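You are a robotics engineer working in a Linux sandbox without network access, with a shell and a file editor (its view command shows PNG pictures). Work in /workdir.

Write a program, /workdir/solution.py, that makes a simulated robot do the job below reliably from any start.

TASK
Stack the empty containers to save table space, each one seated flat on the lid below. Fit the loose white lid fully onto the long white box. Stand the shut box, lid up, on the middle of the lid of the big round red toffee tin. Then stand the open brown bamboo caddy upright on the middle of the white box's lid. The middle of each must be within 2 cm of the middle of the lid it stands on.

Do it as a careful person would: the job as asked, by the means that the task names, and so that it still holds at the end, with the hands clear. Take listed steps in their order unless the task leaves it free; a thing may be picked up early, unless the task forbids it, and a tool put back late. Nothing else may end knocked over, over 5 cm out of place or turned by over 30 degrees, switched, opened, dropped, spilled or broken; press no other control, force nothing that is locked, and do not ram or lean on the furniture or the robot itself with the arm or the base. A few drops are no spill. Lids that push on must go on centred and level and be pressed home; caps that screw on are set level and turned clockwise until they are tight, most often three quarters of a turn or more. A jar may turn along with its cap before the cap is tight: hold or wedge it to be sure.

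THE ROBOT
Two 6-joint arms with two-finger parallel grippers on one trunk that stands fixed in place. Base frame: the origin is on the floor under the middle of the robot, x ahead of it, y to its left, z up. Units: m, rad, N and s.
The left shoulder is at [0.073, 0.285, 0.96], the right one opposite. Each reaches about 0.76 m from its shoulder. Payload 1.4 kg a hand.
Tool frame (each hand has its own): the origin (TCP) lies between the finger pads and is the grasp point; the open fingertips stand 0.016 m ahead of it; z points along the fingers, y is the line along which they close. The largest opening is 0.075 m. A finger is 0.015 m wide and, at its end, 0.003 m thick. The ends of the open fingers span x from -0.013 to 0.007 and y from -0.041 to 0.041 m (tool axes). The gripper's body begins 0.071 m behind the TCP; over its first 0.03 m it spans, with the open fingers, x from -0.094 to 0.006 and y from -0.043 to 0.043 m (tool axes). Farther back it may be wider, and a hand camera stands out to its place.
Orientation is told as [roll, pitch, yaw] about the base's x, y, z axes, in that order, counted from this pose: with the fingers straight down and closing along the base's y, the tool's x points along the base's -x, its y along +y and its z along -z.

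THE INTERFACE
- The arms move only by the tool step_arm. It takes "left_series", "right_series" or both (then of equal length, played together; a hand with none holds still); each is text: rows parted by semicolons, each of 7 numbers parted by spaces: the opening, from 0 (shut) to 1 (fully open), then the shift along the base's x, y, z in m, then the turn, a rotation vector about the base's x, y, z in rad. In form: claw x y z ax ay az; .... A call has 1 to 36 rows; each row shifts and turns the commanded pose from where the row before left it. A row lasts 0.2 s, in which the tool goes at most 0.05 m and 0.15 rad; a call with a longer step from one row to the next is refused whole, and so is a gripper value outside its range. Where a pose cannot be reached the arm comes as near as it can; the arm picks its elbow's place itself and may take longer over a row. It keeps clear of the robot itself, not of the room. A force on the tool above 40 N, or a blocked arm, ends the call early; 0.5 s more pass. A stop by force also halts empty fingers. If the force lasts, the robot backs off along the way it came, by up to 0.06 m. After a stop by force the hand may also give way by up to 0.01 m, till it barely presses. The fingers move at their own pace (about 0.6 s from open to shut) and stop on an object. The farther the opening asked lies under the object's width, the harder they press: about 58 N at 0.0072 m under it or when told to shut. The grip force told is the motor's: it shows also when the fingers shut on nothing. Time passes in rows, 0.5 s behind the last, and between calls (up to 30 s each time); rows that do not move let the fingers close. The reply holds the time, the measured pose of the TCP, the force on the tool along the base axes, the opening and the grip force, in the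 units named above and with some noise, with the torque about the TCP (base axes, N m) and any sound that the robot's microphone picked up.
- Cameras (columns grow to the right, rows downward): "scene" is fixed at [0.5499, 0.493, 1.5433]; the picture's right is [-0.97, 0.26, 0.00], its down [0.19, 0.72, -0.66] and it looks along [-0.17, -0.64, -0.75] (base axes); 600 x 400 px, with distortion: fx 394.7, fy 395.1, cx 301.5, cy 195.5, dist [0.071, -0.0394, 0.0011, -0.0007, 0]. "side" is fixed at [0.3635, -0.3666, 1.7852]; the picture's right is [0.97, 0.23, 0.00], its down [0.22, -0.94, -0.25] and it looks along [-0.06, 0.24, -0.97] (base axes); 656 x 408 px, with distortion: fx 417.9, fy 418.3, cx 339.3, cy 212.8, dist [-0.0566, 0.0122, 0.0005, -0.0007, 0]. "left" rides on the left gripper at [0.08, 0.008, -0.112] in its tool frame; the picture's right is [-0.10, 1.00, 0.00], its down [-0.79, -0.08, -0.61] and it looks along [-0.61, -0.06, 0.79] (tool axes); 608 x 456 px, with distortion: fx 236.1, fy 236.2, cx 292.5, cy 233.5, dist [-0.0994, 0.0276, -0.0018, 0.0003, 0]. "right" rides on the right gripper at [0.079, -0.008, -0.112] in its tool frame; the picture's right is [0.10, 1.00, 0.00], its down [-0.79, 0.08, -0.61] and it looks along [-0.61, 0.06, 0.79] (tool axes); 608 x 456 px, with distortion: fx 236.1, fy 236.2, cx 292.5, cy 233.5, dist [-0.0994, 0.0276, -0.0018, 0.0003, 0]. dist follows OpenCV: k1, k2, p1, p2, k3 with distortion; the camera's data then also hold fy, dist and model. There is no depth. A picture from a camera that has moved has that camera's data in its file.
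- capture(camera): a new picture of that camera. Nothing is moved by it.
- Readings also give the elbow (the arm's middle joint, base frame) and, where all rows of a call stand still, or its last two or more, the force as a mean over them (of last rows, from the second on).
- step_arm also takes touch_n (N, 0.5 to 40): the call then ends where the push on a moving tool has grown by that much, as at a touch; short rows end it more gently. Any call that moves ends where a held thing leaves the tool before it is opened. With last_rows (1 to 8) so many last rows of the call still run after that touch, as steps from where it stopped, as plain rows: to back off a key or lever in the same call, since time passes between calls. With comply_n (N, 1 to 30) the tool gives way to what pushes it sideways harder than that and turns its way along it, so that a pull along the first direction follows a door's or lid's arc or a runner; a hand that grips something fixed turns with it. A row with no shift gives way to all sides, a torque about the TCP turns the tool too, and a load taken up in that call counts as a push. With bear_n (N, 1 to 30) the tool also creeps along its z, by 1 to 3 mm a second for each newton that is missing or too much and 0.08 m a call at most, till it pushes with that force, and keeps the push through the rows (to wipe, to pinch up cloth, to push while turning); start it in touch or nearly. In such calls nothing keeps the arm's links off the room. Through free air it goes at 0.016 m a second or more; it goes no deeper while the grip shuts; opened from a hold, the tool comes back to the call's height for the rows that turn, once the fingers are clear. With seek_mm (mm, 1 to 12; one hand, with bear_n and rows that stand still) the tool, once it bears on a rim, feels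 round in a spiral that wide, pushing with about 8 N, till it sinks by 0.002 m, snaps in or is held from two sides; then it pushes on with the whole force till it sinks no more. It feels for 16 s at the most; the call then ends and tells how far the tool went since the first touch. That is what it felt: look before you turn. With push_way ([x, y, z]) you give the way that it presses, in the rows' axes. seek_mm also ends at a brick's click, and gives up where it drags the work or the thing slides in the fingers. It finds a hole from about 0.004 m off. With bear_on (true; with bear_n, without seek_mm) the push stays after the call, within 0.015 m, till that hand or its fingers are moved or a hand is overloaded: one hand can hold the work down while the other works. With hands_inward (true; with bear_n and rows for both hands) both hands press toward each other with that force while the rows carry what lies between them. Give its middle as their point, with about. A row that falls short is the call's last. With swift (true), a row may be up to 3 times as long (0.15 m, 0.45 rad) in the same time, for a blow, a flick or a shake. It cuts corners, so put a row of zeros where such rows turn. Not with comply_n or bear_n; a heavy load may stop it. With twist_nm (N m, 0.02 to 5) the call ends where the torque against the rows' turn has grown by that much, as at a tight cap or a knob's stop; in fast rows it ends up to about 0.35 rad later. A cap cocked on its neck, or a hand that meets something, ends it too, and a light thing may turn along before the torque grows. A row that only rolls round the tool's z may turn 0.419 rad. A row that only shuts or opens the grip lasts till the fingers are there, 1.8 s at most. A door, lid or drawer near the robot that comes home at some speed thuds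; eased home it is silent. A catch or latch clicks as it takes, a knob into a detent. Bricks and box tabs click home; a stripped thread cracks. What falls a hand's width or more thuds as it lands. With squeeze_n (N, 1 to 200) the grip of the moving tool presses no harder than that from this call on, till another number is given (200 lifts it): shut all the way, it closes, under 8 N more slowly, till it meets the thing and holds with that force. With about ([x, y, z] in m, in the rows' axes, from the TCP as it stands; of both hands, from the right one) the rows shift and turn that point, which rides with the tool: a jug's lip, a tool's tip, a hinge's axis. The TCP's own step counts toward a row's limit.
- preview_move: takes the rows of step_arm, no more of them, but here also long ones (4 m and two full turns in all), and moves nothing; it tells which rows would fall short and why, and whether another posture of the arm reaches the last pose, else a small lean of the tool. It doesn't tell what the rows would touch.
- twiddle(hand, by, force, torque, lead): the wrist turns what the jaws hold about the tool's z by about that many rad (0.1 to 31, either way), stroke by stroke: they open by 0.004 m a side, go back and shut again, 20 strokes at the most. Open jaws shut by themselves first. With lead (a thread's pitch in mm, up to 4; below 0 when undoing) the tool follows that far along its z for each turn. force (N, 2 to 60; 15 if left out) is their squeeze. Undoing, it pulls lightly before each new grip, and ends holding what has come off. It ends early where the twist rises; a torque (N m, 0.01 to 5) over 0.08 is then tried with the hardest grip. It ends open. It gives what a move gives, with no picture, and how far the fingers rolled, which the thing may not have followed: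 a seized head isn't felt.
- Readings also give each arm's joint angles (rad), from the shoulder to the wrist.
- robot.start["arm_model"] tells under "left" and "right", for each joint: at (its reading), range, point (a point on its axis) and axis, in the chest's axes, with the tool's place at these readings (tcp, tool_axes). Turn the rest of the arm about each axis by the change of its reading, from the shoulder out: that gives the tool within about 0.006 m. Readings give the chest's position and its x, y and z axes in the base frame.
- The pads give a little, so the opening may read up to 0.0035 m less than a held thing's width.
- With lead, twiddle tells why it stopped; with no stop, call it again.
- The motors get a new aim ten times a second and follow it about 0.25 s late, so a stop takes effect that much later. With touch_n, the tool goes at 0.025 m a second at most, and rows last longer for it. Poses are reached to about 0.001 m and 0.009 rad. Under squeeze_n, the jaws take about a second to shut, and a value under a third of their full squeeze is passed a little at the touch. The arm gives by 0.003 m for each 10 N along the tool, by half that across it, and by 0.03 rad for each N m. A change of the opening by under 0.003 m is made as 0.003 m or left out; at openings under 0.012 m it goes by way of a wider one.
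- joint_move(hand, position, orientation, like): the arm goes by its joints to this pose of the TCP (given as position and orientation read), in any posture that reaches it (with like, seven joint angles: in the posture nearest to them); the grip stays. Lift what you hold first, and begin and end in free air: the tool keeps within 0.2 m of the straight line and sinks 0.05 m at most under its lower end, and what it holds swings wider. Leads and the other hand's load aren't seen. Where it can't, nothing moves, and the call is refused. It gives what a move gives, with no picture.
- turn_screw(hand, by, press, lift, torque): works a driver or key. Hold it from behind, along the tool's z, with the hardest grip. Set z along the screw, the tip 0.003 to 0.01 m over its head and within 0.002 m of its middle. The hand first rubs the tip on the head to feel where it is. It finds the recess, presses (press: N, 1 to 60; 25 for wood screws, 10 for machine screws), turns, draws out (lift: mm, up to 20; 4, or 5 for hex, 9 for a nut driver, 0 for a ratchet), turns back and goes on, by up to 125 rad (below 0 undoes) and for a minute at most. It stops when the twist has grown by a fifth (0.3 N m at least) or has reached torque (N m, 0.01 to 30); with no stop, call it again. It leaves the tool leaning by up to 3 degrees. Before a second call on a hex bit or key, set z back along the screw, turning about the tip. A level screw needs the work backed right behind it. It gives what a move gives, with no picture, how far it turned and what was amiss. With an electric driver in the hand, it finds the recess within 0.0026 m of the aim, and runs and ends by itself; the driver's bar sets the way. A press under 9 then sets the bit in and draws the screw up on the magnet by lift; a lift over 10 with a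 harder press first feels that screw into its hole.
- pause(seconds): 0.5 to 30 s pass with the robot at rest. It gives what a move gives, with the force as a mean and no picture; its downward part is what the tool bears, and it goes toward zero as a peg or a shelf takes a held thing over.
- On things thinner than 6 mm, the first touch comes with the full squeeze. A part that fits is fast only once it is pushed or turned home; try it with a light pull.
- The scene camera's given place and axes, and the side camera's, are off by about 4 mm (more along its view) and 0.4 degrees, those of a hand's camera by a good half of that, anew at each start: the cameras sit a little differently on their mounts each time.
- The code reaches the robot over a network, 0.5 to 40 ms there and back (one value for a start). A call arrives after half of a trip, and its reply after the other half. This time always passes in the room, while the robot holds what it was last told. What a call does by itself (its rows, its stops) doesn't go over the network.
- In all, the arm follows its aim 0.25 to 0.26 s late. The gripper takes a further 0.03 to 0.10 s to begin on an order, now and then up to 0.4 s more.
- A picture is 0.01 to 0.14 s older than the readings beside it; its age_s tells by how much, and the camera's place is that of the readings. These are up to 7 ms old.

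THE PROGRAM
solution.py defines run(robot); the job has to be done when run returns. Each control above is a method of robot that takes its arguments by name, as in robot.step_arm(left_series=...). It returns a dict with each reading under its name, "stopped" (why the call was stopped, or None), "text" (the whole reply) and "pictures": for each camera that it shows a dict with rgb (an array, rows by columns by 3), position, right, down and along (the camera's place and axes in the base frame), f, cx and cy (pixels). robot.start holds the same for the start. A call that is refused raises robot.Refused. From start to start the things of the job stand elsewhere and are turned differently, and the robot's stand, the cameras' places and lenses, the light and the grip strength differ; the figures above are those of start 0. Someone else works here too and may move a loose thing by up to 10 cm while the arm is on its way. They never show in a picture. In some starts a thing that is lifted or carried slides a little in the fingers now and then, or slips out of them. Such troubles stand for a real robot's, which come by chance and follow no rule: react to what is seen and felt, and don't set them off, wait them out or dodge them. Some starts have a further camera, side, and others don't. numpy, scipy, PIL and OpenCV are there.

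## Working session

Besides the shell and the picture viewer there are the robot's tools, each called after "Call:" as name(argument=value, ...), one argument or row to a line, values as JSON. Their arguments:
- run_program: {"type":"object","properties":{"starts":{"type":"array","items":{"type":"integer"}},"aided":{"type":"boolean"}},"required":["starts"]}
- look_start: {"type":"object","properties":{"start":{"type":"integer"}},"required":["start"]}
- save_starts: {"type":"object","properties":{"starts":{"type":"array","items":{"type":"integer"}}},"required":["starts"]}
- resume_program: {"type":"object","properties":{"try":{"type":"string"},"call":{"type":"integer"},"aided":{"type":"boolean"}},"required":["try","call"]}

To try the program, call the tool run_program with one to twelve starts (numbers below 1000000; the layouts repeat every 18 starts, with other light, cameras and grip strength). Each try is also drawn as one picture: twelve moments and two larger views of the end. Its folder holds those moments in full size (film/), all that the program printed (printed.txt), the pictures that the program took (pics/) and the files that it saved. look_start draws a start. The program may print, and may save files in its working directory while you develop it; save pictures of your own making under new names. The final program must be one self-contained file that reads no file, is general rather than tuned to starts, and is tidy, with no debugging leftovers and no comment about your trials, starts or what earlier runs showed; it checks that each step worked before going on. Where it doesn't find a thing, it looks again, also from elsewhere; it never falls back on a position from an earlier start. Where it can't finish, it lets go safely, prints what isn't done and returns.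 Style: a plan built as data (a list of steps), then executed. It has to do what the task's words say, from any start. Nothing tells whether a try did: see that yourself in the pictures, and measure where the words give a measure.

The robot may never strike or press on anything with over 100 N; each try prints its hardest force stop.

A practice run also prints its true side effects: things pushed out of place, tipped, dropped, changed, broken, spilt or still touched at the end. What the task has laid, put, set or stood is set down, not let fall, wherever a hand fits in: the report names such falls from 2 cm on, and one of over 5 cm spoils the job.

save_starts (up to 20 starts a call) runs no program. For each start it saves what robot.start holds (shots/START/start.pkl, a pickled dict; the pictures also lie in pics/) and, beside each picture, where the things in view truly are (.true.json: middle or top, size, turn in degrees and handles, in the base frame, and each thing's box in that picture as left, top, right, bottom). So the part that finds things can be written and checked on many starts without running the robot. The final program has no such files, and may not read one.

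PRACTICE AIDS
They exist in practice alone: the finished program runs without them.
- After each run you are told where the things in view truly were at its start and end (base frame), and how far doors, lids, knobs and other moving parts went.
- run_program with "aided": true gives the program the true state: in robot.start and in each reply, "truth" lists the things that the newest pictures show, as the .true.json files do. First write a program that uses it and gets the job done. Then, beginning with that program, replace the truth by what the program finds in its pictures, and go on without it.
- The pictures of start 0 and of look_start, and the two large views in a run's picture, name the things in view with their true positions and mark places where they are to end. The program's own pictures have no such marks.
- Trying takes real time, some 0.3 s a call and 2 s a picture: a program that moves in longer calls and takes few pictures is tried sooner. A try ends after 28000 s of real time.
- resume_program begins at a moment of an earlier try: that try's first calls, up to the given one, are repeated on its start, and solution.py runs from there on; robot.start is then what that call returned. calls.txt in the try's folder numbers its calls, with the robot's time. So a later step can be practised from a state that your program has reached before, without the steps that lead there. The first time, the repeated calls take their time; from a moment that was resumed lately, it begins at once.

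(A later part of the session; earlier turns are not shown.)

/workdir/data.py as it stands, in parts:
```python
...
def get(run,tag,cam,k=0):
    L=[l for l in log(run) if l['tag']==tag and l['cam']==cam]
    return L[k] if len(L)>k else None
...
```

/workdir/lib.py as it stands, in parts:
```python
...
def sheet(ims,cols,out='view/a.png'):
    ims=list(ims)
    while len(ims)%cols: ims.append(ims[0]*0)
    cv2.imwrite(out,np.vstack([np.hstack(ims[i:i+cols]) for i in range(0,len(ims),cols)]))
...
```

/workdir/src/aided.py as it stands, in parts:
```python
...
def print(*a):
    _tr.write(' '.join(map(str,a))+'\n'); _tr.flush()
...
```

```bash
cd /workdir && cat src/things.py src/debug.py
```

```text
class Kind:
    """What a thing looks like, in a frame whose origin is the middle of its underside."""

    def __init__(self, name, colour, shell, probes, details=(), hollow=0, long=False):
        self.name, self.colour, self.probes, self.hollow = name, colour, probes, hollow
        self.marks = [(Edges(shell), colour), *details]
        self.coarse = Edges(shell, 0.015)
        self.corners = np.array([end for segment in shell for end in segment[:2]])
        self.height = self.corners[:, 2].max()
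        self.long = long
        self.yaws = range(0, 180, 6) if long else [0]

    def distance(self, points):
        """Roughly how far points, given in the thing's frame, lie outside it."""
        length, width, _ = self.corners.max(0)
        beside = np.max(np.abs(points[:, :2]) - [length, width], axis=1) if self.long else norm(points[:, :2], axis=1) - width
        return np.maximum(beside, points[:, 2] - self.height)

    def turned_like(self, T, other):
        """Of the poses in which the thing looks the same, the one that is turned most like another."""
        angle = bearing(other[:3, 0] @ T[:3, :3])
        return spun(T, 180 * round(angle / 180) if self.long else angle)


def label(height):
    return [(Edges(loop(rectangle(0.0465, 0.0278), height), 0.004), "ink")]


LID_PLAN, BOX_PLAN = rectangle(0.134, 0.066), rectangle(0.130, 0.062)
LID = Kind("lid", "card", prism(LID_PLAN, 0, 0.018), circle(0.028, 10) + 0.016 * UP, label(0.018), hollow=-1, long=True)
BOX = Kind("box", "card", prism(BOX_PLAN, 0, 0.052), circle(0.022, 10) + 0.045 * UP,
           [(Edges(loop(rectangle(0.127, 0.059), 0.052)), "dark")], hollow=1, long=True)
SHUT = Kind("shut box", "shaded card", prism(BOX_PLAN, 0, 0.036, [-1]) + prism(LID_PLAN, 0.036, 0.054, [1]),
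            circle(0.028, 10) + 0.052 * UP, label(0.054), long=True)
TIN = Kind("tin", "red", prism(circle(0.093), 0.062, 0.079), circle(0.085, 16) + 0.079 * UP,
           [(Edges(loop(circle(0.075)[::-1], 0.079), 0.012), "red")])
CADDY = Kind("caddy", "brown", prism(circle(0.045, 32), 0, 0.136), np.vstack([circle(0.035, 6) + z * UP for z in (0.03, 0.1)]))


def contrast(view, kind, places, R):
    """For each place, how much more of the thing's colour lies just inside its outline than just outside."""
    edges = kind.coarse
    i, j = np.nonzero(edges.outline(((view.eye - places) @ R)[:, None]))
    points, out = places[i] + edges.points[j] @ R.T, 0.005 * edges.outward[j] @ R.T
    inner, outer = view.project(points - out), view.project(points + out)
    gain = (view.sample(view.maps[kind.colour], inner) - view.sample(view.maps[kind.colour], outer)) * view.sees(outer)
    return np.bincount(i, gain, len(places)) / (np.bincount(i, minlength=len(places)) + 1)


def search(view, kind, near, radius):
    """Gives the likeliest upright poses of a thing round a place and at its height, best first."""
    steps = np.arange(-radius, radius + 0.001, 0.006)
    places = near + np.array([(x, y, 0) for x in steps for y in steps if np.hypot(x, y) <= radius])
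    pixels = view.project(places[:, None] + kind.probes)
    seen = view.sees(pixels)
    cover = (view.sample(view.maps[kind.colour], pixels) * seen).sum(1) / (seen.sum(1) + 1)
    places = places[np.argsort(-cover)[:min(np.sum(cover > 0.35), 12000 // len(kind.yaws) + 400)]]
    if len(places) == 0:
        return
    scores = np.array([contrast(view, kind, places, turn("z", yaw)) for yaw in kind.yaws])
    while scores.max() > 0.1:
        k, i = np.unravel_index(np.argmax(scores), scores.shape)
        yield pose(places[i], turn("z", kind.yaws[k]))
        scores[:, norm(places - places[i], axis=1) < 0.03] = 0


def match(view, kind, guess, spread, slack=0.012, least=0.25):
    """Fits a thing near a guess; gives a grade from 0 (it is not there) to 1, and the pose."""
    T, support = fit(view, kind.marks, guess, spread, slack)
    eye = apply(inv(T), view.eye)
    whole, in_view, hits = np.sum([(edges.outline(eye).sum(), *counts)
                                   for (edges, colour), counts in zip(kind.marks, support) if colour != "ink"], axis=0)
    probes = view.project(apply(T, kind.probes))
    shade = np.sum((view.sample(view.maps["dark"], probes) - 0.3) * view.sees(probes))
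    if hits < max(0.5 * in_view, least * whole, 5) or kind.hollow * shade < 0:
        return 0.0, T
    return 2 * hits / (in_view + whole), T


def locate(view, kind, guess, radius=0.13):
    """Gives the best grade and pose of a thing that stands within a radius of a guess."""
    guesses = [guess, *islice(search(view, kind, guess[:3, 3], radius), 3)]
    return max((match(view, kind, T, view.spread) for T in guesses), key=lambda found: found[0])


# ---- development tracing ----
import pickle as _pk, time as _time, traceback as _tb
_tr=open('trace.txt','w'); _LOG=[]; _MV=[]; _ST={'clock':0,'truth':{},'n':0}
np.set_printoptions(precision=1,suppress=True,linewidth=200)
def _t(*a): _tr.write('%5.1f '%_ST['clock']+' '.join(map(str,a))+'\n'); _tr.flush()
_NAMES={'lid':'long white box lid','box':'long white box','shut box':'long white box','tin':'toffee tin lid','caddy':'bamboo caddy'}
def _p(T): return '%s y%.1f t%.1f'%(T[:3,3]*1e3,bearing(T[:3,0]),np.degrees(np.arccos(min(1,abs(T[2,2])))))
def _tru(k):
    t=_ST['truth'].get(_NAMES[k.name]); 
    return '' if not t else 'TRUE %s y%d t%d'%(np.round(np.array(t['centre'])*1e3),t['yaw'],t['tilt'])
class _Rob:
    def __init__(s,r): s.r=r; s.start=r.start; s.Refused=r.Refused
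    def _n(s,rep):
        _ST['clock']=rep.get('clock',_ST['clock']); _ST['n']+=1
        for t in rep.get('truth') or []: _ST['truth'][t['name']]=t
        h=[l for l in rep['text'].split('\n') if l.startswith('heard')]
        if h or rep.get('stopped'): _t('!!',h,rep.get('stopped'))
        return rep
    def step_arm(s,**k):
        rep=s._n(s.r.step_arm(**k)); h='left' if 'left_series' in k else 'right'
        _MV.append((h,np.array([r.split() for r in k[h+'_series'].split(';')],float),rep[h+'_position'],rep[h+'_orientation'],rep[h+'_joint angles'],rep[h+'_ft_force'],rep['stopped'],_ST['n'])); return rep
    def capture(s,**k):
        rep=s._n(s.r.capture(**k)); _ST['pic']=rep['pictures'][k['camera']]; _ST['cam']=k['camera']; return rep
_vi=View.__init__
def _vinit(s,p,*a):
    _vi(s,p,*a); s.id=len(_LOG); ok,j=cv2.imencode('.png',np.ascontiguousarray(p['rgb'][:,:,::-1]))
    _LOG.append(dict(pic={k:v for k,v in p.items() if k!='rgb'},png=j,cam=_ST['cam'],call=_ST['n'],truth=dict(_ST['truth']),fits=[],frame=s.frame))
View.__init__=_vinit
def _rec(view,kind,guess,out,what):
    L=_LOG[view.id]; L['frame']=view.frame; L['fits'].append(dict(kind=kind.name,guess=guess,grade=out[0],T=out[1],clear=np.packbits(view.clear),what=what))
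    if what!='survey' or out[0]: _t('  #%d %s %s %s g%.2f'%(view.id,L['cam'],what,kind.name,out[0]),_p(out[1]),'d',(out[1]-guess)[:3,3]*1e3 if what!='survey' else '',_tru(kind))
_m,_l=match,locate
def match(view,kind,guess,*a,**k):
    out=_m(view,kind,guess,*a,**k)
    if not _ST.get('in'): _rec(view,kind,guess,out,'match')
    return out
def locate(view,kind,guess,*a,**k):
    _ST['in']=1; out=_l(view,kind,guess,*a,**k); _ST['in']=0
    _rec(view,kind,guess,out,'survey' if _ST.get('survey') else 'locate'); return out
def _wrap(cls,name,after=None,before=None):
    f=getattr(cls,name)
    def g(s,*a,**k):
        if before: before(s,*a)
        out=f(s,*a,**k)
        if after: after(s,out,*a)
        return out
    setattr(cls,name,g)
_wrap(Job,'recognise',lambda s,o,*a:(_ST.update(survey=0),_t('SURVEY',o,{k.name:_p(T) for k,T in s.places.items()})),lambda s,*a:_ST.update(survey=1))
_wrap(Job,'plan',lambda s,o,k,*a:_t('PLAN',k.name,o[0].name,'lean %.0f y%.3f'%(np.degrees(np.arccos(-o[1][2,2])),o[1][1,3]),_p(o[2]),'->',_p(o[3][0]),'margins %.2f'%reach_margin(o[0].name,o[2]@o[1]),[round(float(reach_margin(o[0].name,T@o[1])),2) for T in o[3]]))
_wrap(Job,'hook_lid',lambda s,o,h,box,side:_t('HOOK',o,'depth vs first look %.1f'%((.052-(inv(box)@h.carried)[2,3])*1e3)))
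_wrap(Job,'inspect',lambda s,o,*a:_t('INSPECT',{k.name:round(v*1e3,1) for k,v in s.off_centre.items()}))
_wrap(Job,'let_go',None,lambda s:_t('LETGO',_tb.format_exc().strip().split('\n')[-1]))
_wrap(Arm,'follow',lambda s,o,j,*a:_t('    mv',s.name[0],'c%d'%_ST['n'],s.pose[:3,3]*1e3,'err',(s.pose-forward_kinematics(s.name,j[-1]))[:3,3]*1e3,'f',s.force,'T' if a and a[0] else ''))
_wrap(Arm,'lower',lambda s,o,*a:_t('  lower',o,'z %.1f'%(s.pose[2,3]*1e3)))
_wrap(Arm,'shift',lambda s,o,*a:_t('    shift %.3f'%a[0],s.pose[:3,3]*1e3,'f',s.force))
_wrap(Arm,'grip',lambda s,o,*a:_t('  grip',s.name,a[0],'gap',s.gap))
_wrap(Hand,'look_past_load',lambda s,o:_t('  hold',s.load.name,s.hold[:3,3]*1e3,np.degrees(rotvec(s.hold[:3,:3]@FINGERS_DOWN)),'gap',s.gap))
_run=run
def run(robot):
    t0=_time.process_time()
    try: _run(_Rob(robot))
    finally:
        _t('END cpu %.0f calls %d'%(_time.process_time()-t0,_ST['n'])); _pk.dump(_LOG,open('views.pkl','wb')); _pk.dump((_MV,{k:v for k,v in robot.start.items() if k!='pictures'}),open('moves.pkl','wb'))
```

```bash
cd /workdir && cat src/task.py
```

```text
Handling = namedtuple("Handling", "grips opening clearance squeeze gaps")
HANDLING = {
    LID: Handling([pose([0, 0, 0.0175], tool_axes(0))], OPENING, 0.025, 20, (0.058, 0.070)),
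    SHUT: Handling([pose([0, 0, 0.028], tool_axes(0, lean)) for lean in range(10, 46, 5)], OPENING, 0.054, 20, (0.056, 0.070)),
    CADDY: Handling([pose([0, y, 0.131], tool_axes(0, lean)) for lean in range(15, 61, 5) for y in (0.0435, -0.0435)],
                    0.04, 0.034, 200, (0.001, 0.014)),
}
FINGERTIPS = Handling([pose([0, 0, 0.076], tool_axes(0, lean)) for lean in (0, 10, 20)], 0.0, 0.012, None, None)
APPROACH = ((0.11, 0.03), (0.035, 0.008), (0.0, 0.0015))
HEADROOM = 0.035
HELD = [0.006, 0.002, 0.006, 0.04, 0.1, 0.04]
NEARLY_KNOWN = [0.005, 0.005, 0.002, 0.012, 0.012, 0.015]
LOOKOUTS = ((0.30, 0.30, 1.02, -45, 15), (0.24, 0.42, 1.10, -15, 10), (0.33, 0.18, 1.10, -10, 0), (0.42, 0.42, 1.05, -60, 0))
HAND_HULL = np.array([(x, side * y, z) for side in (1, 0.5, -0.5, -1) for x, y, z in (
    (0, 0.041, 0.016), (-0.03, 0.058, -0.03), (0.007, 0.058, -0.03), (-0.094, 0.07, -0.071), (0.007, 0.07, -0.071),
    (0.1, 0.03, -0.09), (0.1, 0.03, -0.14))])
TABLE_MIDDLE = pose([0.45, 0, TABLE])
HOOK = ((7, 14, -2, -2, 7), (3.5, 14, -3, -2.5, 7), (0, 14, -4, -3, 7), (0, 9, -4, -4, 6), (0, 5, -4, -5, 5), (0, 0, -4, -6, 6))


class Hand(Arm):
    """An arm with its camera and with what it holds."""

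    def __init__(self, robot, name):
        super().__init__(robot, name)
        self.mount, self.mount_support = None, -1
        self.load = self.hold = self.taken_from = None

    def look(self):
        """Takes a picture; the open fingers in it tell how the camera sits on the hand."""
        view = View(self.robot.capture(camera=self.name)["pictures"][self.name], RIDING)
        if self.gap > 0.07 or self.mount is None:
            tool, [(_, hits)] = fit(view, [(finger_edges(self.gap), "dark")], self.pose, [0.002] * 3 + [0.004] * 3, 0.005)
            if hits > self.mount_support:
                self.mount, self.mount_support = inv(tool) @ view.frame, hits
        view.frame = self.pose @ self.mount
        hide_gripper(view, self.pose, self.gap)
        return view

    def park(self, lookout=LOOKOUTS[0]):
        x, y, z, yaw, lean = lookout
        self.travel(pose([x, y * SIDE[self.name], z], tool_axes(yaw * SIDE[self.name], lean)))

    def travel(self, goal):
        if np.abs(goal - self.pose).max() > 0.03:
            self.swing(goal)

    @property
    def carried(self):
        return self.pose @ self.hold

    def check_grip(self):
        narrowest, widest = HANDLING[self.load].gaps
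        if not narrowest < self.gap < widest:
            raise Setback("the %s is not in the fingers" % self.load.name)

    def look_past_load(self):
        """Measures anew how the load lies in the fingers, and gives the view of what is round it."""
        self.check_grip()
        view = self.look()
        grade, T = match(view, self.load, self.carried, HELD, 0.01)
        if grade:
            self.hold = inv(self.pose) @ T
        view.hide(apply(self.carried, self.load.corners), 5)
        return view

    def bring(self, T, pace=0.004, tolerance=0.006):
        self.reach(T @ inv(self.hold), pace, tolerance)

    def release(self):
        handling, self.load = HANDLING[self.load], None
        self.glide(self.pose)
        self.grip(handling.opening)
        self.reach(raised(self.pose, handling.clearance + 0.005))
        self.reach(backed(self.pose, 0.05), 0.012)


def comfort(name, poses):
    """How far the worst of the poses lies within an arm's reach, a little less for a wrist that is bent sideways."""
    margin = min(reach_margin(name, T) for T in poses)
    return min(margin, 0.1 + 0.5 * margin, 0.3) - 0.03 * abs(inverse_kinematics(name, poses[0])[0][4])


def hooked(box, side, pitch, roll, end, flank, depth):
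    """The lid tilted (degrees) toward a corner of the box, which it overlaps at the end and flank and in depth (mm)."""
    R = turn("y", -pitch) @ turn("x", -roll * side)
    corner = np.array([-65 - end, (31 + flank) * side, 52 - depth]) / 1000
    return box @ pose(corner - R @ [-0.0655, 0.0315 * side, 0], R)


def top(T, kind):
    return T @ pose([0, 0, kind.height])


class Job:
    def __init__(self, robot):
        self.robot = robot
        self.hands = {name: Hand(robot, name) for name in SIDE}
        self.fixed = [name for name in robot.start["pictures"] if name not in SIDE]
        self.places, self.off_centre = {}, {}

    def other(self, hand):
        return next(h for h in self.hands.values() if h is not hand)

    def place(self, kind):
        if kind not in self.places:
            raise Setback("the %s is not to be found" % kind.name)
        return self.places[kind]

    def sight(self, view, kind, guess):
        grade, T = locate(view, kind, guess)
        if not grade:
            raise Setback("the %s is not where it was" % kind.name)
        self.places[kind] = kind.turned_like(T, guess)
        return self.places[kind]

    def survey(self):
        """Finds all things afresh, from one lookout after the other till none is missing."""
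        views = []
        for lookout in LOOKOUTS:
            for hand in self.hands.values():
                hand.park(lookout)
                hand.grip(OPENING)
            views += [(View(self.robot.capture(camera=name)["pictures"][name]), 1.0) for name in self.fixed]
            views += [(hand.look(), 0.8) for hand in self.hands.values()]
            self.recognise(views)
            if self.lid_is_home() and TIN in self.places:
                self.inspect(self.hands["right"])
            if {TIN, CADDY} <= set(self.places) and (SHUT in self.places or {BOX, LID} <= set(self.places)):
                break
        for hand in self.hands.values():
            hand.park()

    def recognise(self, views):
        def find(kind):
            found = [(grade * trust, T) for view, trust in views for grade, T in [locate(view, kind, TABLE_MIDDLE, 0.6)]
                     if grade > 0.6 and (TIN not in self.places or apart(T, self.places[TIN]) > 0.11)]
            if found:
                self.places[kind] = max(found, key=lambda f: f[0])[1]
            return bool(found)

        self.places, self.off_centre = {}, {}
        find(TIN)
        find(CADDY)
        find(LID if find(BOX) else SHUT)

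    def crowding(self, kind, tool):
        """How deep the hand at a pose comes into the room round the other things."""
        points, depth = apply(tool, HAND_HULL), 0
        for other, T in self.places.items():
            if other is not kind:
                depth = max(depth, 0.015 - other.distance(apply(inv(T), points)).min())
        return depth

    def plan(self, kind, handling, courses):
        """Chooses the hand, the grip, the way round to take a thing and the course to go with it."""
        spots = [spun(upright(self.place(kind)), yaw) for yaw in range(0, 360, 180 if kind.long else 15)]
        options = []
        for name, hand in self.hands.items():
            for grip in handling.grips:
                takings = []
                for spot in spots:
                    outset = backed(raised(spot @ grip, handling.clearance), APPROACH[0][0])
                    lifted = raised(spot @ grip, courses[0][0][2, 3] - spot[2, 3])
                    takings.append(comfort(name, [spot @ grip, outset, lifted]) - 10 * self.crowding(kind, spot @ grip))
                goings = [comfort(name, [T @ grip for T in course]) for course in courses]
                for (spot, taking), (course, going) in product(zip(spots, takings), zip(courses, goings)):
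                    effort = 0.35 * np.arccos(-grip[2, 2]) - 0.02 * spot[:3, 0] @ course[0][:3, 0]
                    options.append((min(taking, going) + 0.2 * max(taking, going) - effort, hand, grip, spot, course))
        _, hand, grip, spot, course = max(options, key=lambda option: option[0])
        if min(reach_margin(hand.name, T @ grip) for T in (spot, *course)) < 0:
            raise Setback("the %s is out of reach" % kind.name)
        return hand, grip, spot, course

    def approach(self, kind, handling, courses):
        """Brings a hand to a thing in ever smaller moves with a look after each; begins anew if the thing was moved."""
        for _ in range(4):
            hand, grip, spot, course = self.plan(kind, handling, courses)
            hand.grip(handling.opening)
            hand.swing(backed(raised(spot @ grip, handling.clearance), APPROACH[0][0]))
            if self.close_in(hand, kind, grip, spot, handling.clearance):
                return hand, course
            hand.reach(raised(hand.pose, max(0, TABLE + 0.2 - hand.pose[2, 3])), 0.015)
        raise Setback("the %s does not stay in its place" % kind.name)

    def close_in(self, hand, kind, grip, spot, clearance):
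        for stage, (distance, tolerance) in enumerate(APPROACH):
            for attempt in range(4):
                if stage or attempt:
                    hand.glide(backed(above(spot, clearance) @ grip, distance), 0.012 if distance else 0.004)
                before, spot = spot, self.sight(hand.look(), kind, spot)
                if apart(before, spot) > (0.04, 0.02, 0.01)[stage]:
                    return False
                if apart(hand.pose, backed(above(spot, clearance) @ grip, distance)) < tolerance:
                    break
        goal = raised(above(spot, clearance) @ grip, -clearance)
        for height in np.arange(0.005, clearance - 0.01, 0.02)[::-1]:
            hand.glide(raised(goal, height))
        hand.reach(goal, 0.003, 0.002)
        return True

    def take(self, kind, courses):
        """Picks a thing up and lifts it to the height at which its course begins."""
        handling = HANDLING[kind]
        hand, course = self.approach(kind, handling, courses)
        hand.load, hand.taken_from = kind, self.places[kind]
        hand.hold = inv(hand.pose) @ hand.taken_from
        hand.grip(0, squeeze_n=handling.squeeze)
        hand.check_grip()
        hand.reach(raised(hand.pose, 0.02))
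        hand.look_past_load()
        hand.reach(raised(hand.pose, max(0, course[0][2, 3] - hand.carried[2, 3])), 0.01)
        hand.check_grip()
        return hand, course

    def fit_lid(self):
        box = upright(self.place(BOX))
        hand, course = self.take(LID, [[raised(T, 0.095), raised(T, 0.036)] for T in (box, spun(box, 180))])
        box = raised(course[0], -0.095)
        for _ in range(6):
            side = np.sign((arm_base(hand.name) - box[:3, 3]) @ box[:3, 1])
            hand.bring(box @ pose([0, 0.095 * side, 0.095]), 0.012)
            before, box = box, self.sight(hand.look_past_load(), BOX, box)
            if apart(before, box) < 0.025 and self.hook_lid(hand, box, side):
                break
            if hand.hold[2, 3] > 0.026:
                raise Setback("the lid is sliding out of the fingers")
            hand.reach(raised(hand.pose, box[2, 3] + 0.095 - hand.carried[2, 3]), 0.008)
        else:
            raise Setback("the lid does not go onto the box")
        lid = hand.carried
        hand.release()
        del self.places[BOX], self.places[LID]
        self.sight(hand.look(), SHUT, above(lid, -0.036))

    def hook_lid(self, hand, box, side):
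        """Hooks the tilted lid over a corner of the box, draws it in, levels it and lets it down."""
        for _ in range(2):
            hand.bring(hooked(box, side, 7, 14, -16, 5, -12), 0.01)
            before, (grade, box) = box, match(hand.look_past_load(), BOX, box, NEARLY_KNOWN, least=0)
            if not grade:
                return False
            if apart(before, box) < 0.005:
                break
        for depth in (-7, 7):
            hand.bring(hooked(box, side, 7, 14, 5, 5, depth), tolerance=0.0015)
        for stage in HOOK:
            hand.glide(hooked(box, side, *stage) @ inv(hand.hold), touching=True)
        hand.lower(0.022)
        hand.look_past_load()
        return (inv(box) @ hand.carried)[2, 3] < BOX.height - 0.01

    def press_lid(self):
        box = upright(self.place(SHUT))
        hand, _ = self.approach(SHUT, FINGERTIPS, [[box]])
        start = hand.pose
        hand.lower(0.018)
        depth = 0
        try:
            while not self.lid_is_home() and hand.force[2] < 30 and depth < 0.08:
                hand.shift(-0.005)
                depth += 0.005
        finally:
            hand.shift(depth, 0.01)
        hand.reach(raised(start, 0.05), 0.01)

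    def watch(self, watcher):
        """Gives a view of the stack from a free hand, which stands off on its own side."""
        tin = self.place(TIN)[:3, 3]
        yaw = bearing(tin - arm_base(watcher.name))
        watcher.travel(pose(np.r_[tin[:2], TABLE] + turn("z", yaw) @ [-0.22, 0, 0.34], tool_axes(yaw, 34)))
        return watcher.look()

    def stack(self, kind, base):
        """Stands a thing on the middle of a lid, steered by pictures that show both."""
        seat = upright(top(self.place(base), base))
        hand, (hover, _) = self.take(kind, [[raised(T, HEADROOM), T] for T in (spun(seat, yaw) for yaw in range(0, 360, 10))])
        watcher = self.other(hand) if kind is CADDY else hand
        hand.bring(hover, 0.012)
        for _ in range(6):
            view, held = hand.look_past_load(), hand.carried
            if watcher is not hand:
                view = self.watch(watcher)
                held = self.sight(view, kind, held)
                view.hide(apply(held, kind.corners))
            way = top(self.sight(view, base, self.places[base]), base)[:3, 3] - held[:3, 3]
            seat = pose(hand.carried[:3, 3] + way, hover[:3, :3])
            if norm(way[:2]) < 0.005:
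                break
            hand.bring(raised(seat, 0.025 if norm(way[:2]) < 0.03 else HEADROOM), 0.006, 0.003)
        else:
            raise Setback("the %s does not come over the %s" % (kind.name, base.name))
        hand.bring(raised(seat, 0.008), tolerance=0.003)
        if not hand.lower(0.03):
            raise Setback("the %s finds no rest" % kind.name)
        self.places[kind] = hand.carried
        hand.release()
        if watcher is not hand:
            hand.park()
        self.inspect(watcher)
        watcher.park()
        if kind not in self.off_centre:
            raise Setback("the %s is not to be seen on the %s" % (kind.name, base.name))

    def inspect(self, watcher):
        """Measures in one view how far each thing on the stack is from the middle of the lid below."""
        view = self.watch(watcher)
        seat = top(self.sight(view, TIN, self.places[TIN]), TIN)
        self.off_centre = {}
        caddy_grade, caddy = locate(view, CADDY, above(seat, SHUT.height), 0.1)
        if caddy_grade:
            view.hide(apply(caddy, CADDY.corners))
        box_grade, box = locate(view, SHUT, seat, 0.1)
        if box_grade:
            self.places[SHUT], self.off_centre[SHUT] = box, apart(box, seat)
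        if box_grade and caddy_grade:
            self.places[CADDY], self.off_centre[CADDY] = caddy, apart(caddy, top(box, SHUT))

    def let_go(self):
        """Sets down whatever is held where it was taken from, and lifts the hands clear."""
        for hand in self.hands.values():
            with suppress(Setback):
                hand.play([np.zeros(6)] * 5)
                if hand.load and hand.gap > 0.001:
                    if apart(hand.carried, hand.taken_from) > 0.02:
                        hand.reach(raised(hand.pose, 0.03), 0.01)
                        hand.glide(raised(hand.taken_from, max(0, (hand.carried - hand.taken_from)[2, 3])) @ inv(hand.hold), 0.012)
                    hand.bring(raised(hand.taken_from, 0.01), 0.008)
            with suppress(Setback):
                if hand.load and hand.gap > 0.001:
                    hand.lower(0.3)
            with suppress(Setback):
                if hand.load:
                    hand.release()
                if hand.pose[2, 3] < TABLE + 0.2:
                    hand.reach(raised(hand.pose, TABLE + 0.22 - hand.pose[2, 3]), 0.012)

    def lid_is_on(self):
        return SHUT in self.places

    def lid_is_home(self):
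        return any("snap" in hand.heard for hand in self.hands.values())

    def is_centred(self, kind):
        return self.off_centre.get(kind, 1) < 0.015


Step = namedtuple("Step", "name act check")
PLAN = [
    Step("fit the lid onto the box", Job.fit_lid, Job.lid_is_on),
    Step("press the lid home", Job.press_lid, Job.lid_is_home),
    Step("stand the box on the tin", lambda job: job.stack(SHUT, TIN), lambda job: job.is_centred(SHUT)),
    Step("stand the caddy on the box", lambda job: job.stack(CADDY, SHUT), lambda job: job.is_centred(CADDY)),
]


def run(robot):
    job, tries, informed = Job(robot), Counter(), False
    while True:
        step = next((step for step in PLAN if not step.check(job)), None)
        if step is None or tries[step.name] == 5:
            break
        tries[step.name] += 1
        try:
            if informed:
                step.act(job)
            else:
                job.survey()
            informed = True
        except (Setback, robot.Refused) as trouble:
            print("%s: %s" % (step.name, trouble))
            job.let_go()
            informed = False
    for hand in job.hands.values():
        hand.park()
    undone = [step.name for step in PLAN if not step.check(job)]
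    print("not done: " + "; ".join(undone) if undone else "done")
```

```bash
cd /workdir && cat s4.py lib.py vv.py sub.py build.sh; ls runs; cat data.py | head -60
```

```text
from lib import *
import sys
rng=np.random.default_rng(0)
cases={'lid':[(t,'right',LID) for t in('lid140','lid50')],'box':[(t,'right',BOX) for t in('lid140','lid50','lidheld','beside')],'shut':[(t,'right',SHUT) for t in('lidon','pressed','box130','box70','boxleft','boxed')],
'tin':[(t,'right',TIN) for t in('boxheld','overtin','ontin','boxleft','boxed')]+[(t,'left',TIN) for t in('cadheld','overbox','cadleft')],'cad':[(t,'left',CADDY) for t in('cad50','cadin','released','cadleft','end')],'stack':[(t,'left',SHUT) for t in('boxed','cadheld','overbox','cadleft')]}
res=[]
for tag,cam,kind in cases[sys.argv[1]]:
    print('%-8s'%tag,end='')
    for run in RUNS:
        l=get(run,tag,cam)
        if l is None: print('%-24s'%'',end=''); continue
        v=view(run,l); G=tpose(l['all'],kind)
        if kind is BOX and tag in('lidheld','beside'): v.hide(apply(tpose(l['all'],LID),LID.corners),6)
        if kind is TIN and tag in('boxheld','overtin','ontin'): v.hide(apply(tpose(l['all'],SHUT),SHUT.corners),6)
        if kind is not CADDY and tag in('cadheld','overbox'): v.hide(apply(tpose(l['all'],CADDY),CADDY.corners),6)
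        g,F=locate(v,kind,shifted(G,rng.normal(size=3)*[.004,.004,.003]))
        d=(apply(F,kind.height/2*UP)-apply(G,kind.height/2*UP))*1e3
        sh=v.sample(v.maps['dark'],v.project(apply(F,kind.probes))).mean()
        print('|%.2f %.2f %3.0f %3.0f %3.0f  '%(g,sh,*d),end=''); res.append((g,run,l,v,F,kind))
    print()
res.sort(key=lambda r:r[0]); ims=[]
for g,run,l,v,F,kind in res[int(sys.argv[2]):][:9]: ims+=[crop(l,v,kind,F,text=f"{run[-1]}{l['tag']} {g:.2f}"),crop(l,v,kind,F,cmap=kind.colour)]
sheet(ims,6,f'view/{sys.argv[1]}.png')
from data import *
from data import label as caption, LID as NL, BOX as NB, TIN as NT, CAD as NC
from scipy.ndimage import map_coordinates, correlate1d
import time,itertools
from itertools import islice
for _f in ('motion','vision','things'): exec(open(f'src/{_f}.py').read())
np.set_printoptions(precision=1,suppress=True,linewidth=200)
def draw(im,view,marks,T,col=(0,255,0),z=1,o=(0,0)):
    for e,c in marks:
        ch=e.outline(apply(np.linalg.inv(T),view.eye)); q=view.project(apply(T,e.points[ch])); s=view.sees(q)
        for p,k in zip(q,s): cv2.circle(im,tuple(np.int32(((p-o+0.5)*z-0.5)*16)),16,col if k else (255,0,255),-1,cv2.LINE_AA,4)
    return im
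def tpose(th,kind):
    if kind is TIN: return pose(np.r_[th[NT]['centre'][:2],.75],np.eye(3))
    t=th[{LID:NL,BOX:NB,SHUT:NB,CADDY:NC}[kind]]
    return pose(np.array(t['centre'])-{LID:.009,BOX:.026,SHUT:.026,CADDY:.068}[kind]*UP,turn('z',t['yaw']))
@functools.lru_cache(50)
def mount(run,cam):
    best=None
    for l in log(run):
        if l['cam']==cam and l['gap'][cam]>0.07 and l['tag'] in('survey','lid50','boxed','end'):
            v=View(l['pic']); T=l['tool'][cam]; F,q=fit(v,[(finger_edges(l['gap'][cam]),'dark')],T,[.002]*3+[.004]*3,0.005)
            if best is None or q[0][1]>best[0]: best=(q[0][1],np.linalg.inv(F)@v.frame)
    return best[1]
def view(run,l):
    v=View(l['pic']); c=l['cam']
    if c in SIDE: v.frame=l['tool'][c]@mount(run,c); hide_gripper(v,l['tool'][c],l['gap'][c])
    return v
RUNS=['009_start1','012_start2','012_start3','012_start4','012_start5','012_start6','012_start7']
def crop(l_or_pic,v,kind,T,size=300,text='',cmap=None,G=None,z=None):
    pic=l_or_pic.get('pic',l_or_pic); q=v.project(apply(T,kind.corners)); q=np.clip(q,0,pic['rgb'].shape[1::-1]); c=(q.min(0)+q.max(0))/2; r=max(40,0.62*np.ptp(q,axis=0).max()); z=size/2/r; o=c-r
    M=np.array([[z,0,-(o[0]-0.5)*z-0.5],[0,z,-(o[1]-0.5)*z-0.5]])
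    src=pic['rgb'][:,:,::-1] if cmap is None else np.dstack([np.uint8(np.clip(v.maps[cmap],0,1)*255)]*3)
    im=cv2.warpAffine(np.ascontiguousarray(src),M,(size,size),flags=cv2.INTER_CUBIC)
    if G is not None: draw(im,v,kind.marks,G,(255,0,0),z,o)
    return caption(draw(im,v,kind.marks,T,(0,255,0),z,o),text)
def sheet(ims,cols,out='view/a.png'):
    ims=list(ims)
    while len(ims)%cols: ims.append(ims[0]*0)
    cv2.imwrite(out,np.vstack([np.hstack(ims[i:i+cols]) for i in range(0,len(ims),cols)]))
KINDS={k.name:k for k in (LID,BOX,SHUT,TIN,CADDY)}
@functools.lru_cache(4)
def views(run): return pickle.load(open(glob.glob(f'runs/{run}*/views.pkl')[0] if '_' not in run else f'runs/{run}/views.pkl','rb'))
def vget(run,i,k=None):
    L=views(run)[i]; p=dict(L['pic']); p['rgb']=cv2.imdecode(L['png'],1)[:,:,::-1].copy(); v=View(p); v.frame=L['frame']
    if k is not None and L['fits']: v.clear=np.unpackbits(L['fits'][k]['clear'])[:v.clear.size].reshape(v.clear.shape)
    return L,p,v
# vv.py RUN cols size ids...   id[:k][m]  (k = fit index -> crop; m = colour map)
from lib import *
import sys
run,cols,size=sys.argv[1],int(sys.argv[2]),int(sys.argv[3]); ims=[]
for a in sys.argv[4:]:
    if '/' in a: run,a=a.split('/')
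    m=a.endswith('m'); a=a.rstrip('m'); i,*k=map(int,a.split(':'))
    if k:
        L,p,v=vget(run,i,k[0]); f=L['fits'][k[0]]; kind=KINDS[f['kind']]
        ims.append(crop(p,v,kind,f['T'],size,f"{run[-4:]}#{i} {f['kind']} {f['grade']:.2f}",kind.colour if m else None))
    else:
        L,p,v=vget(run,i); im=np.ascontiguousarray(p['rgb'][:,:,::-1]) if not m else np.uint8(255*np.dstack([v.maps['card'],v.maps['brown'],v.maps['red']]).clip(0,1))
        for j,f in enumerate(L['fits']):
            if f['grade'] or f['what']!='survey': v.clear=np.unpackbits(f['clear'])[:v.clear.size].reshape(v.clear.shape); draw(im,v,KINDS[f['kind']].marks,f['T'],(0,255,0) if f['grade'] else (0,0,255))
        c=np.zeros((size,size*4//3,3),np.uint8); s=min(size/im.shape[0],c.shape[1]/im.shape[1]); im=cv2.resize(im,None,fx=s,fy=s,interpolation=cv2.INTER_AREA)[:size,:c.shape[1]]; c[:im.shape[0],:im.shape[1]]=im
        ims.append(caption(c,f"{run[-4:]}#{i} {L['cam']}"))
w=max(i.shape[1] for i in ims); sheet([np.pad(i,((0,0),(0,w-i.shape[1]),(0,0))) for i in ims],cols)
def sub(f,*pairs):
    s=open(f).read()
    for a,b in zip(pairs[::2],pairs[1::2]):
        assert s.count(a)==1,(f,a,s.count(a)); s=s.replace(a,b)
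    open(f,'w').write(s)
#!/bin/bash
cd /workdir
cat src/motion.py src/vision.py src/things.py src/task.py > solution.py
[ "$1" = dev ] && cat src/debug.py >> solution.py
python -c "import ast;ast.parse(open('solution.py').read())" && wc -l solution.py
002_start1
003_start1
004_start1
005_start1
006_start1
007_start1
008_start0
008_start8
009_start1
010_start1
011_start1
012_start2
012_start3
012_start4
012_start5
012_start6
012_start7
013_start5
014_start1
014_start5
015_start2
016_start2
016_start5
import pickle,cv2,numpy as np,functools
from mont import mont
@functools.lru_cache(4)
def log(run): return pickle.load(open(f'runs/{run}/log.pkl','rb'))
def get(run,tag,cam,k=0):
    L=[l for l in log(run) if l['tag']==tag and l['cam']==cam]
    return L[k] if len(L)>k else None
def label(im,t):
    im=np.ascontiguousarray(im); cv2.putText(im,t,(3,14),0,0.5,(0,255,255),1); return im
LID,BOX,TIN,CAD='long white box lid','long white box','toffee tin lid','bamboo caddy'
import json,glob
def shot(s):
    d=pickle.load(open(f'shots/{s}/start.pkl','rb')); th={}
    for f in glob.glob(f'shots/{s}/pics/*.true.json'):
        for t in json.load(open(f))['things']: th.setdefault(t['name'],t)
    return d,th
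def proj(p,P):
    R=np.array([p['right'],p['down'],p['along']]); K=np.array([[p['f'],0,p['cx']],[0,p.get('fy',p['f']),p['cy']],[0,0,1]])
    return cv2.projectPoints((np.array(P,float).reshape(-1,3)-p['position'])@R.T,np.zeros(3),np.zeros(3),K,np.array(p.get('dist',np.zeros(5))))[0][:,0]
```

```bash
cd /workdir && python s4.py tin 0; python s4.py shut 0; python s4.py stack 0
```

```text
boxheld |0.00 0.04   1  -1   2  |0.00 0.85   0  -2   1  |0.00 0.08  -1  -5  -5  |0.00 0.65  -5  -2   0  |0.00 0.64  -9   1  -3  |0.00 0.03  -3  -2  -1  |0.00 0.39   4   3  -0  
overtin |0.41 0.56   4   6   2  |0.00 0.60  -1   3  -2  |0.35 0.59  -1   6   1  |0.00 0.45  -1  -3  -1  |0.00 0.55   5   5   2  |0.00 0.45  -1   9   6  |0.00 0.48   5   3   3  
ontin   |0.00 0.51   3   4  -0  |0.00 0.55  -2   2   5  |0.00 0.46   1   3   0  |0.00 0.39  -4   2   2  |0.00 0.59  -5   1   3  |0.36 0.48  -1   6   3  |0.00 0.38  -2  -1   8  
boxleft |0.54 0.63   8   3   1  |0.00 0.45   0   2   0  |0.45 0.46  -1   6  -0  |0.00 0.22   1  -2   6  |0.00 0.43  -4  -4   2  |0.55 0.57   1  10   7  |0.00 0.64  -0  15  -2  
boxed   |0.75 0.66  -3   9  -2  |0.50 0.63  -5 -20   3  |0.73 0.63   7  -0 -10  |0.75 0.69  22  -7   2  |0.78 0.74  21 -20  -4  |0.43 0.64   3  15   6  |0.63 0.69  23   6   4  
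cadheld |0.00 0.38  -1 -10   3  |0.00 0.86  -8   2  -2  |0.35 0.68   6  -6   3  |0.48 0.78   1  -3   8  |0.00 0.62   4   4   3  |0.00 0.24   4   7   0  |0.00 0.85  -7  -9  -1  
overbox |0.00 0.21  -1   2  -1  |0.00 0.00  -4  -4   1  |0.00 0.41   2  -9   2  |0.00 0.23   2   5   3  |0.58 0.42 -17  14  -4  |0.00 0.35  -1   8   1  |0.00 0.29   1  -1  -6  
cadleft |0.00 0.49   8 -17   9  |0.00 0.00  -1   0  -3  |0.00 0.51   6 -11   1  |0.00 0.42  12   0  -3  |0.56 0.48 -25  15  -5  |0.00 0.33  -4  14   5  |0.00 0.43  -5  -7  -3  
lidon   |0.69 0.00   4   1   5                          |0.86 0.00  -2  -3   3  |0.83 0.01   0  -2   5  |0.00 0.05  -0  -8   0  |0.89 0.00   2   5   3  |0.75 0.00  -3   1   1  
pressed |0.61 0.00   4   2   4                          |0.87 0.00  -2  -3   2  |0.84 0.00   2  -2   5  |0.00 0.15   1  -4   1  |0.88 0.00   1   6   2  |0.81 0.00  -3   2   0  
box130  |0.59 0.00   7  -1   1  |0.00 0.48  -5  -2   5  |0.68 0.00  -4  -2   1  |0.75 0.00  -2  -6   4  |0.44 0.00 -17 -18   3  |0.73 0.00   5   2   3  |0.61 0.00  -5  -1   3  
box70   |0.70 0.02   4   0  -0  |0.00 0.63  -4   4   1  |0.80 0.04  -3  -1  -1  |0.78 0.00  -3  -6   3  |0.00 0.26  -8  -6  -0  |0.73 0.04   4   0   2  |0.68 0.02  -3  -1   2  
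boxleft |0.65 0.17   2   3   5  |0.60 0.70  -4  -2 -12  |0.70 0.19  -2   1   3  |0.00 0.09   9  -2   5  |0.40 0.30  62   8  -3  |0.61 0.20  -2   6   8  |0.50 0.15  -2   4   2  
boxed   |0.66 0.07  -9   3   3  |0.51 0.59 -23 -27   2  |0.82 0.00  -1 -13  -0  |0.46 0.22  10 -39  -2  |0.77 0.70  15 -18  -1  |0.53 0.00  30  40   7  |0.66 0.13  23   3   7  
boxed   |0.52 0.09  16  -4   2  |0.50 0.59 -62  54   1  |0.00 0.11   3  -2  -2  |0.53 0.02  -3 -13   1  |0.00 0.36 -16  -2  -4  |0.52 0.04 -23  18  -4  |0.52 0.10   4   0   0  
cadheld |0.00 0.25  10  -2   1  |0.40 0.54  36  24  -1  |0.37 0.12 -29 -20  -0  |0.54 0.03  23 -14   1  |0.00 0.11  -2   6   1  |0.50 0.05 -27  30   0  |0.00 0.94  -6  -2   3  
overbox |0.00 0.40  -1  -1   1  |0.00 0.00  -1   6   6  |0.00 0.90  10   6   1  |0.00 0.40  -5   1   2  |0.00 0.99  -8  15   1  |0.43 0.85   2   6  -4  |0.00 0.65  -4  -4   2  
cadleft |0.00 0.82  -6   7  -0  |0.00 0.00   6   5   2  |0.00 0.99  -1  -0   4  |0.00 1.00   1   0   7  |0.47 0.80 -38  28   3  |0.46 0.99   2  13  -4  |0.47 0.97  -0  -9  -2  
```

View /workdir/view/tin.png

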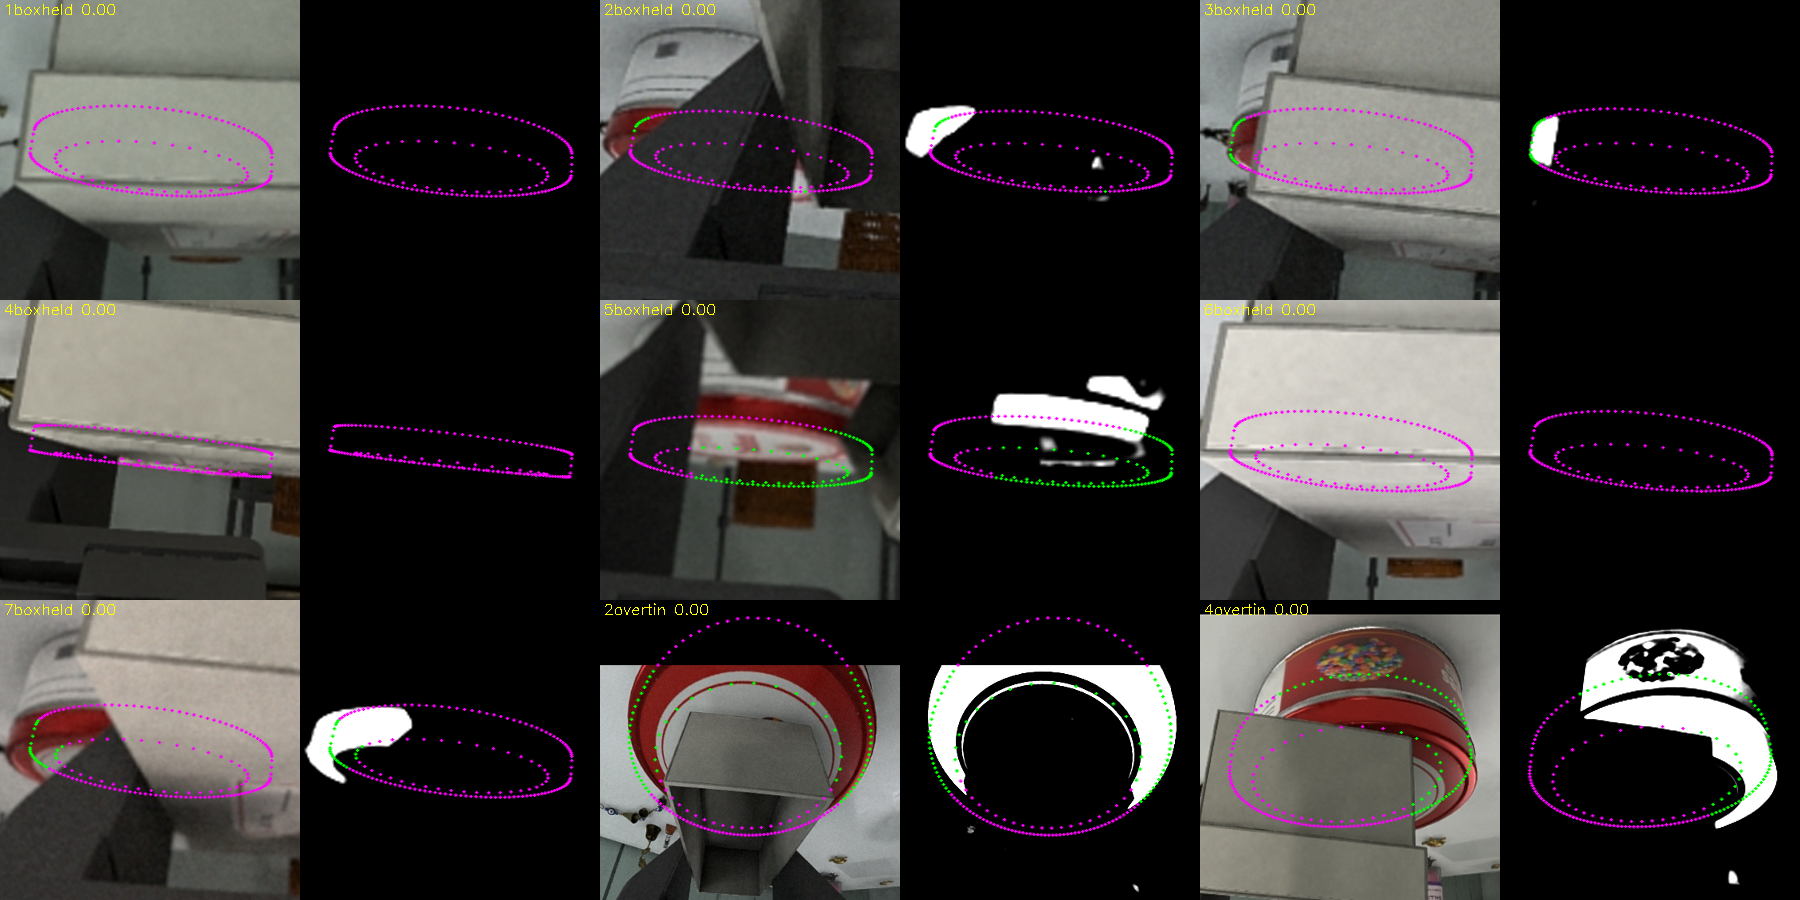

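```bash
cd /workdir && cat > t1.py <<'E'
from lib import *
l=get('012_start2','overtin','right')
for k,t in l['all'].items():
    if 'tin' in k: print(k,t)
ims=[]
for run,tag,cam in [('012_start2','overtin','right'),('012_start3','overtin','right'),('012_start4','overtin','right'),('012_start5','overtin','right'),('012_start6','overtin','right'),('012_start7','overtin','right')]:
    l=get(run,tag,cam); ims.append(np.ascontiguousarray(l['pic']['rgb'][:,:,::-1]))
sheet(ims,3)
E
python t1.py
```

```text
toffee tin lid {'name': 'toffee tin lid', 'centre': [0.55, -0.05, 0.82], 'size': [0.19, 0.19, 0.018], 'yaw': -90.0, 'tilt': 0, 'foot_top_z': [0.811, 0.829]}
toffee tin {'name': 'toffee tin', 'centre': [0.55, -0.05, 0.788], 'size': [0.182, 0.182, 0.076], 'yaw': -90.0, 'tilt': 0, 'foot_top_z': [0.75, 0.826]}
tiny chain bell {'name': 'tiny chain bell', 'centre': [0.725, 0.017, 0.756], 'moves': 'turns', 'axis': [0.06, -0.05, 1.0], 'pivot': [0.731, 0.007, 0.755], 'now': 0.0, 'shut_open': [0.0, 360.0]}
tiny string bell {'name': 'tiny string bell', 'centre': [0.713, 0.154, 0.761], 'moves': 'turns', 'axis': [0.19, -0.09, 0.98], 'pivot': [0.741, 0.137, 0.755], 'now': 0.1, 'shut_open': [0.0, 360.0]}
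```

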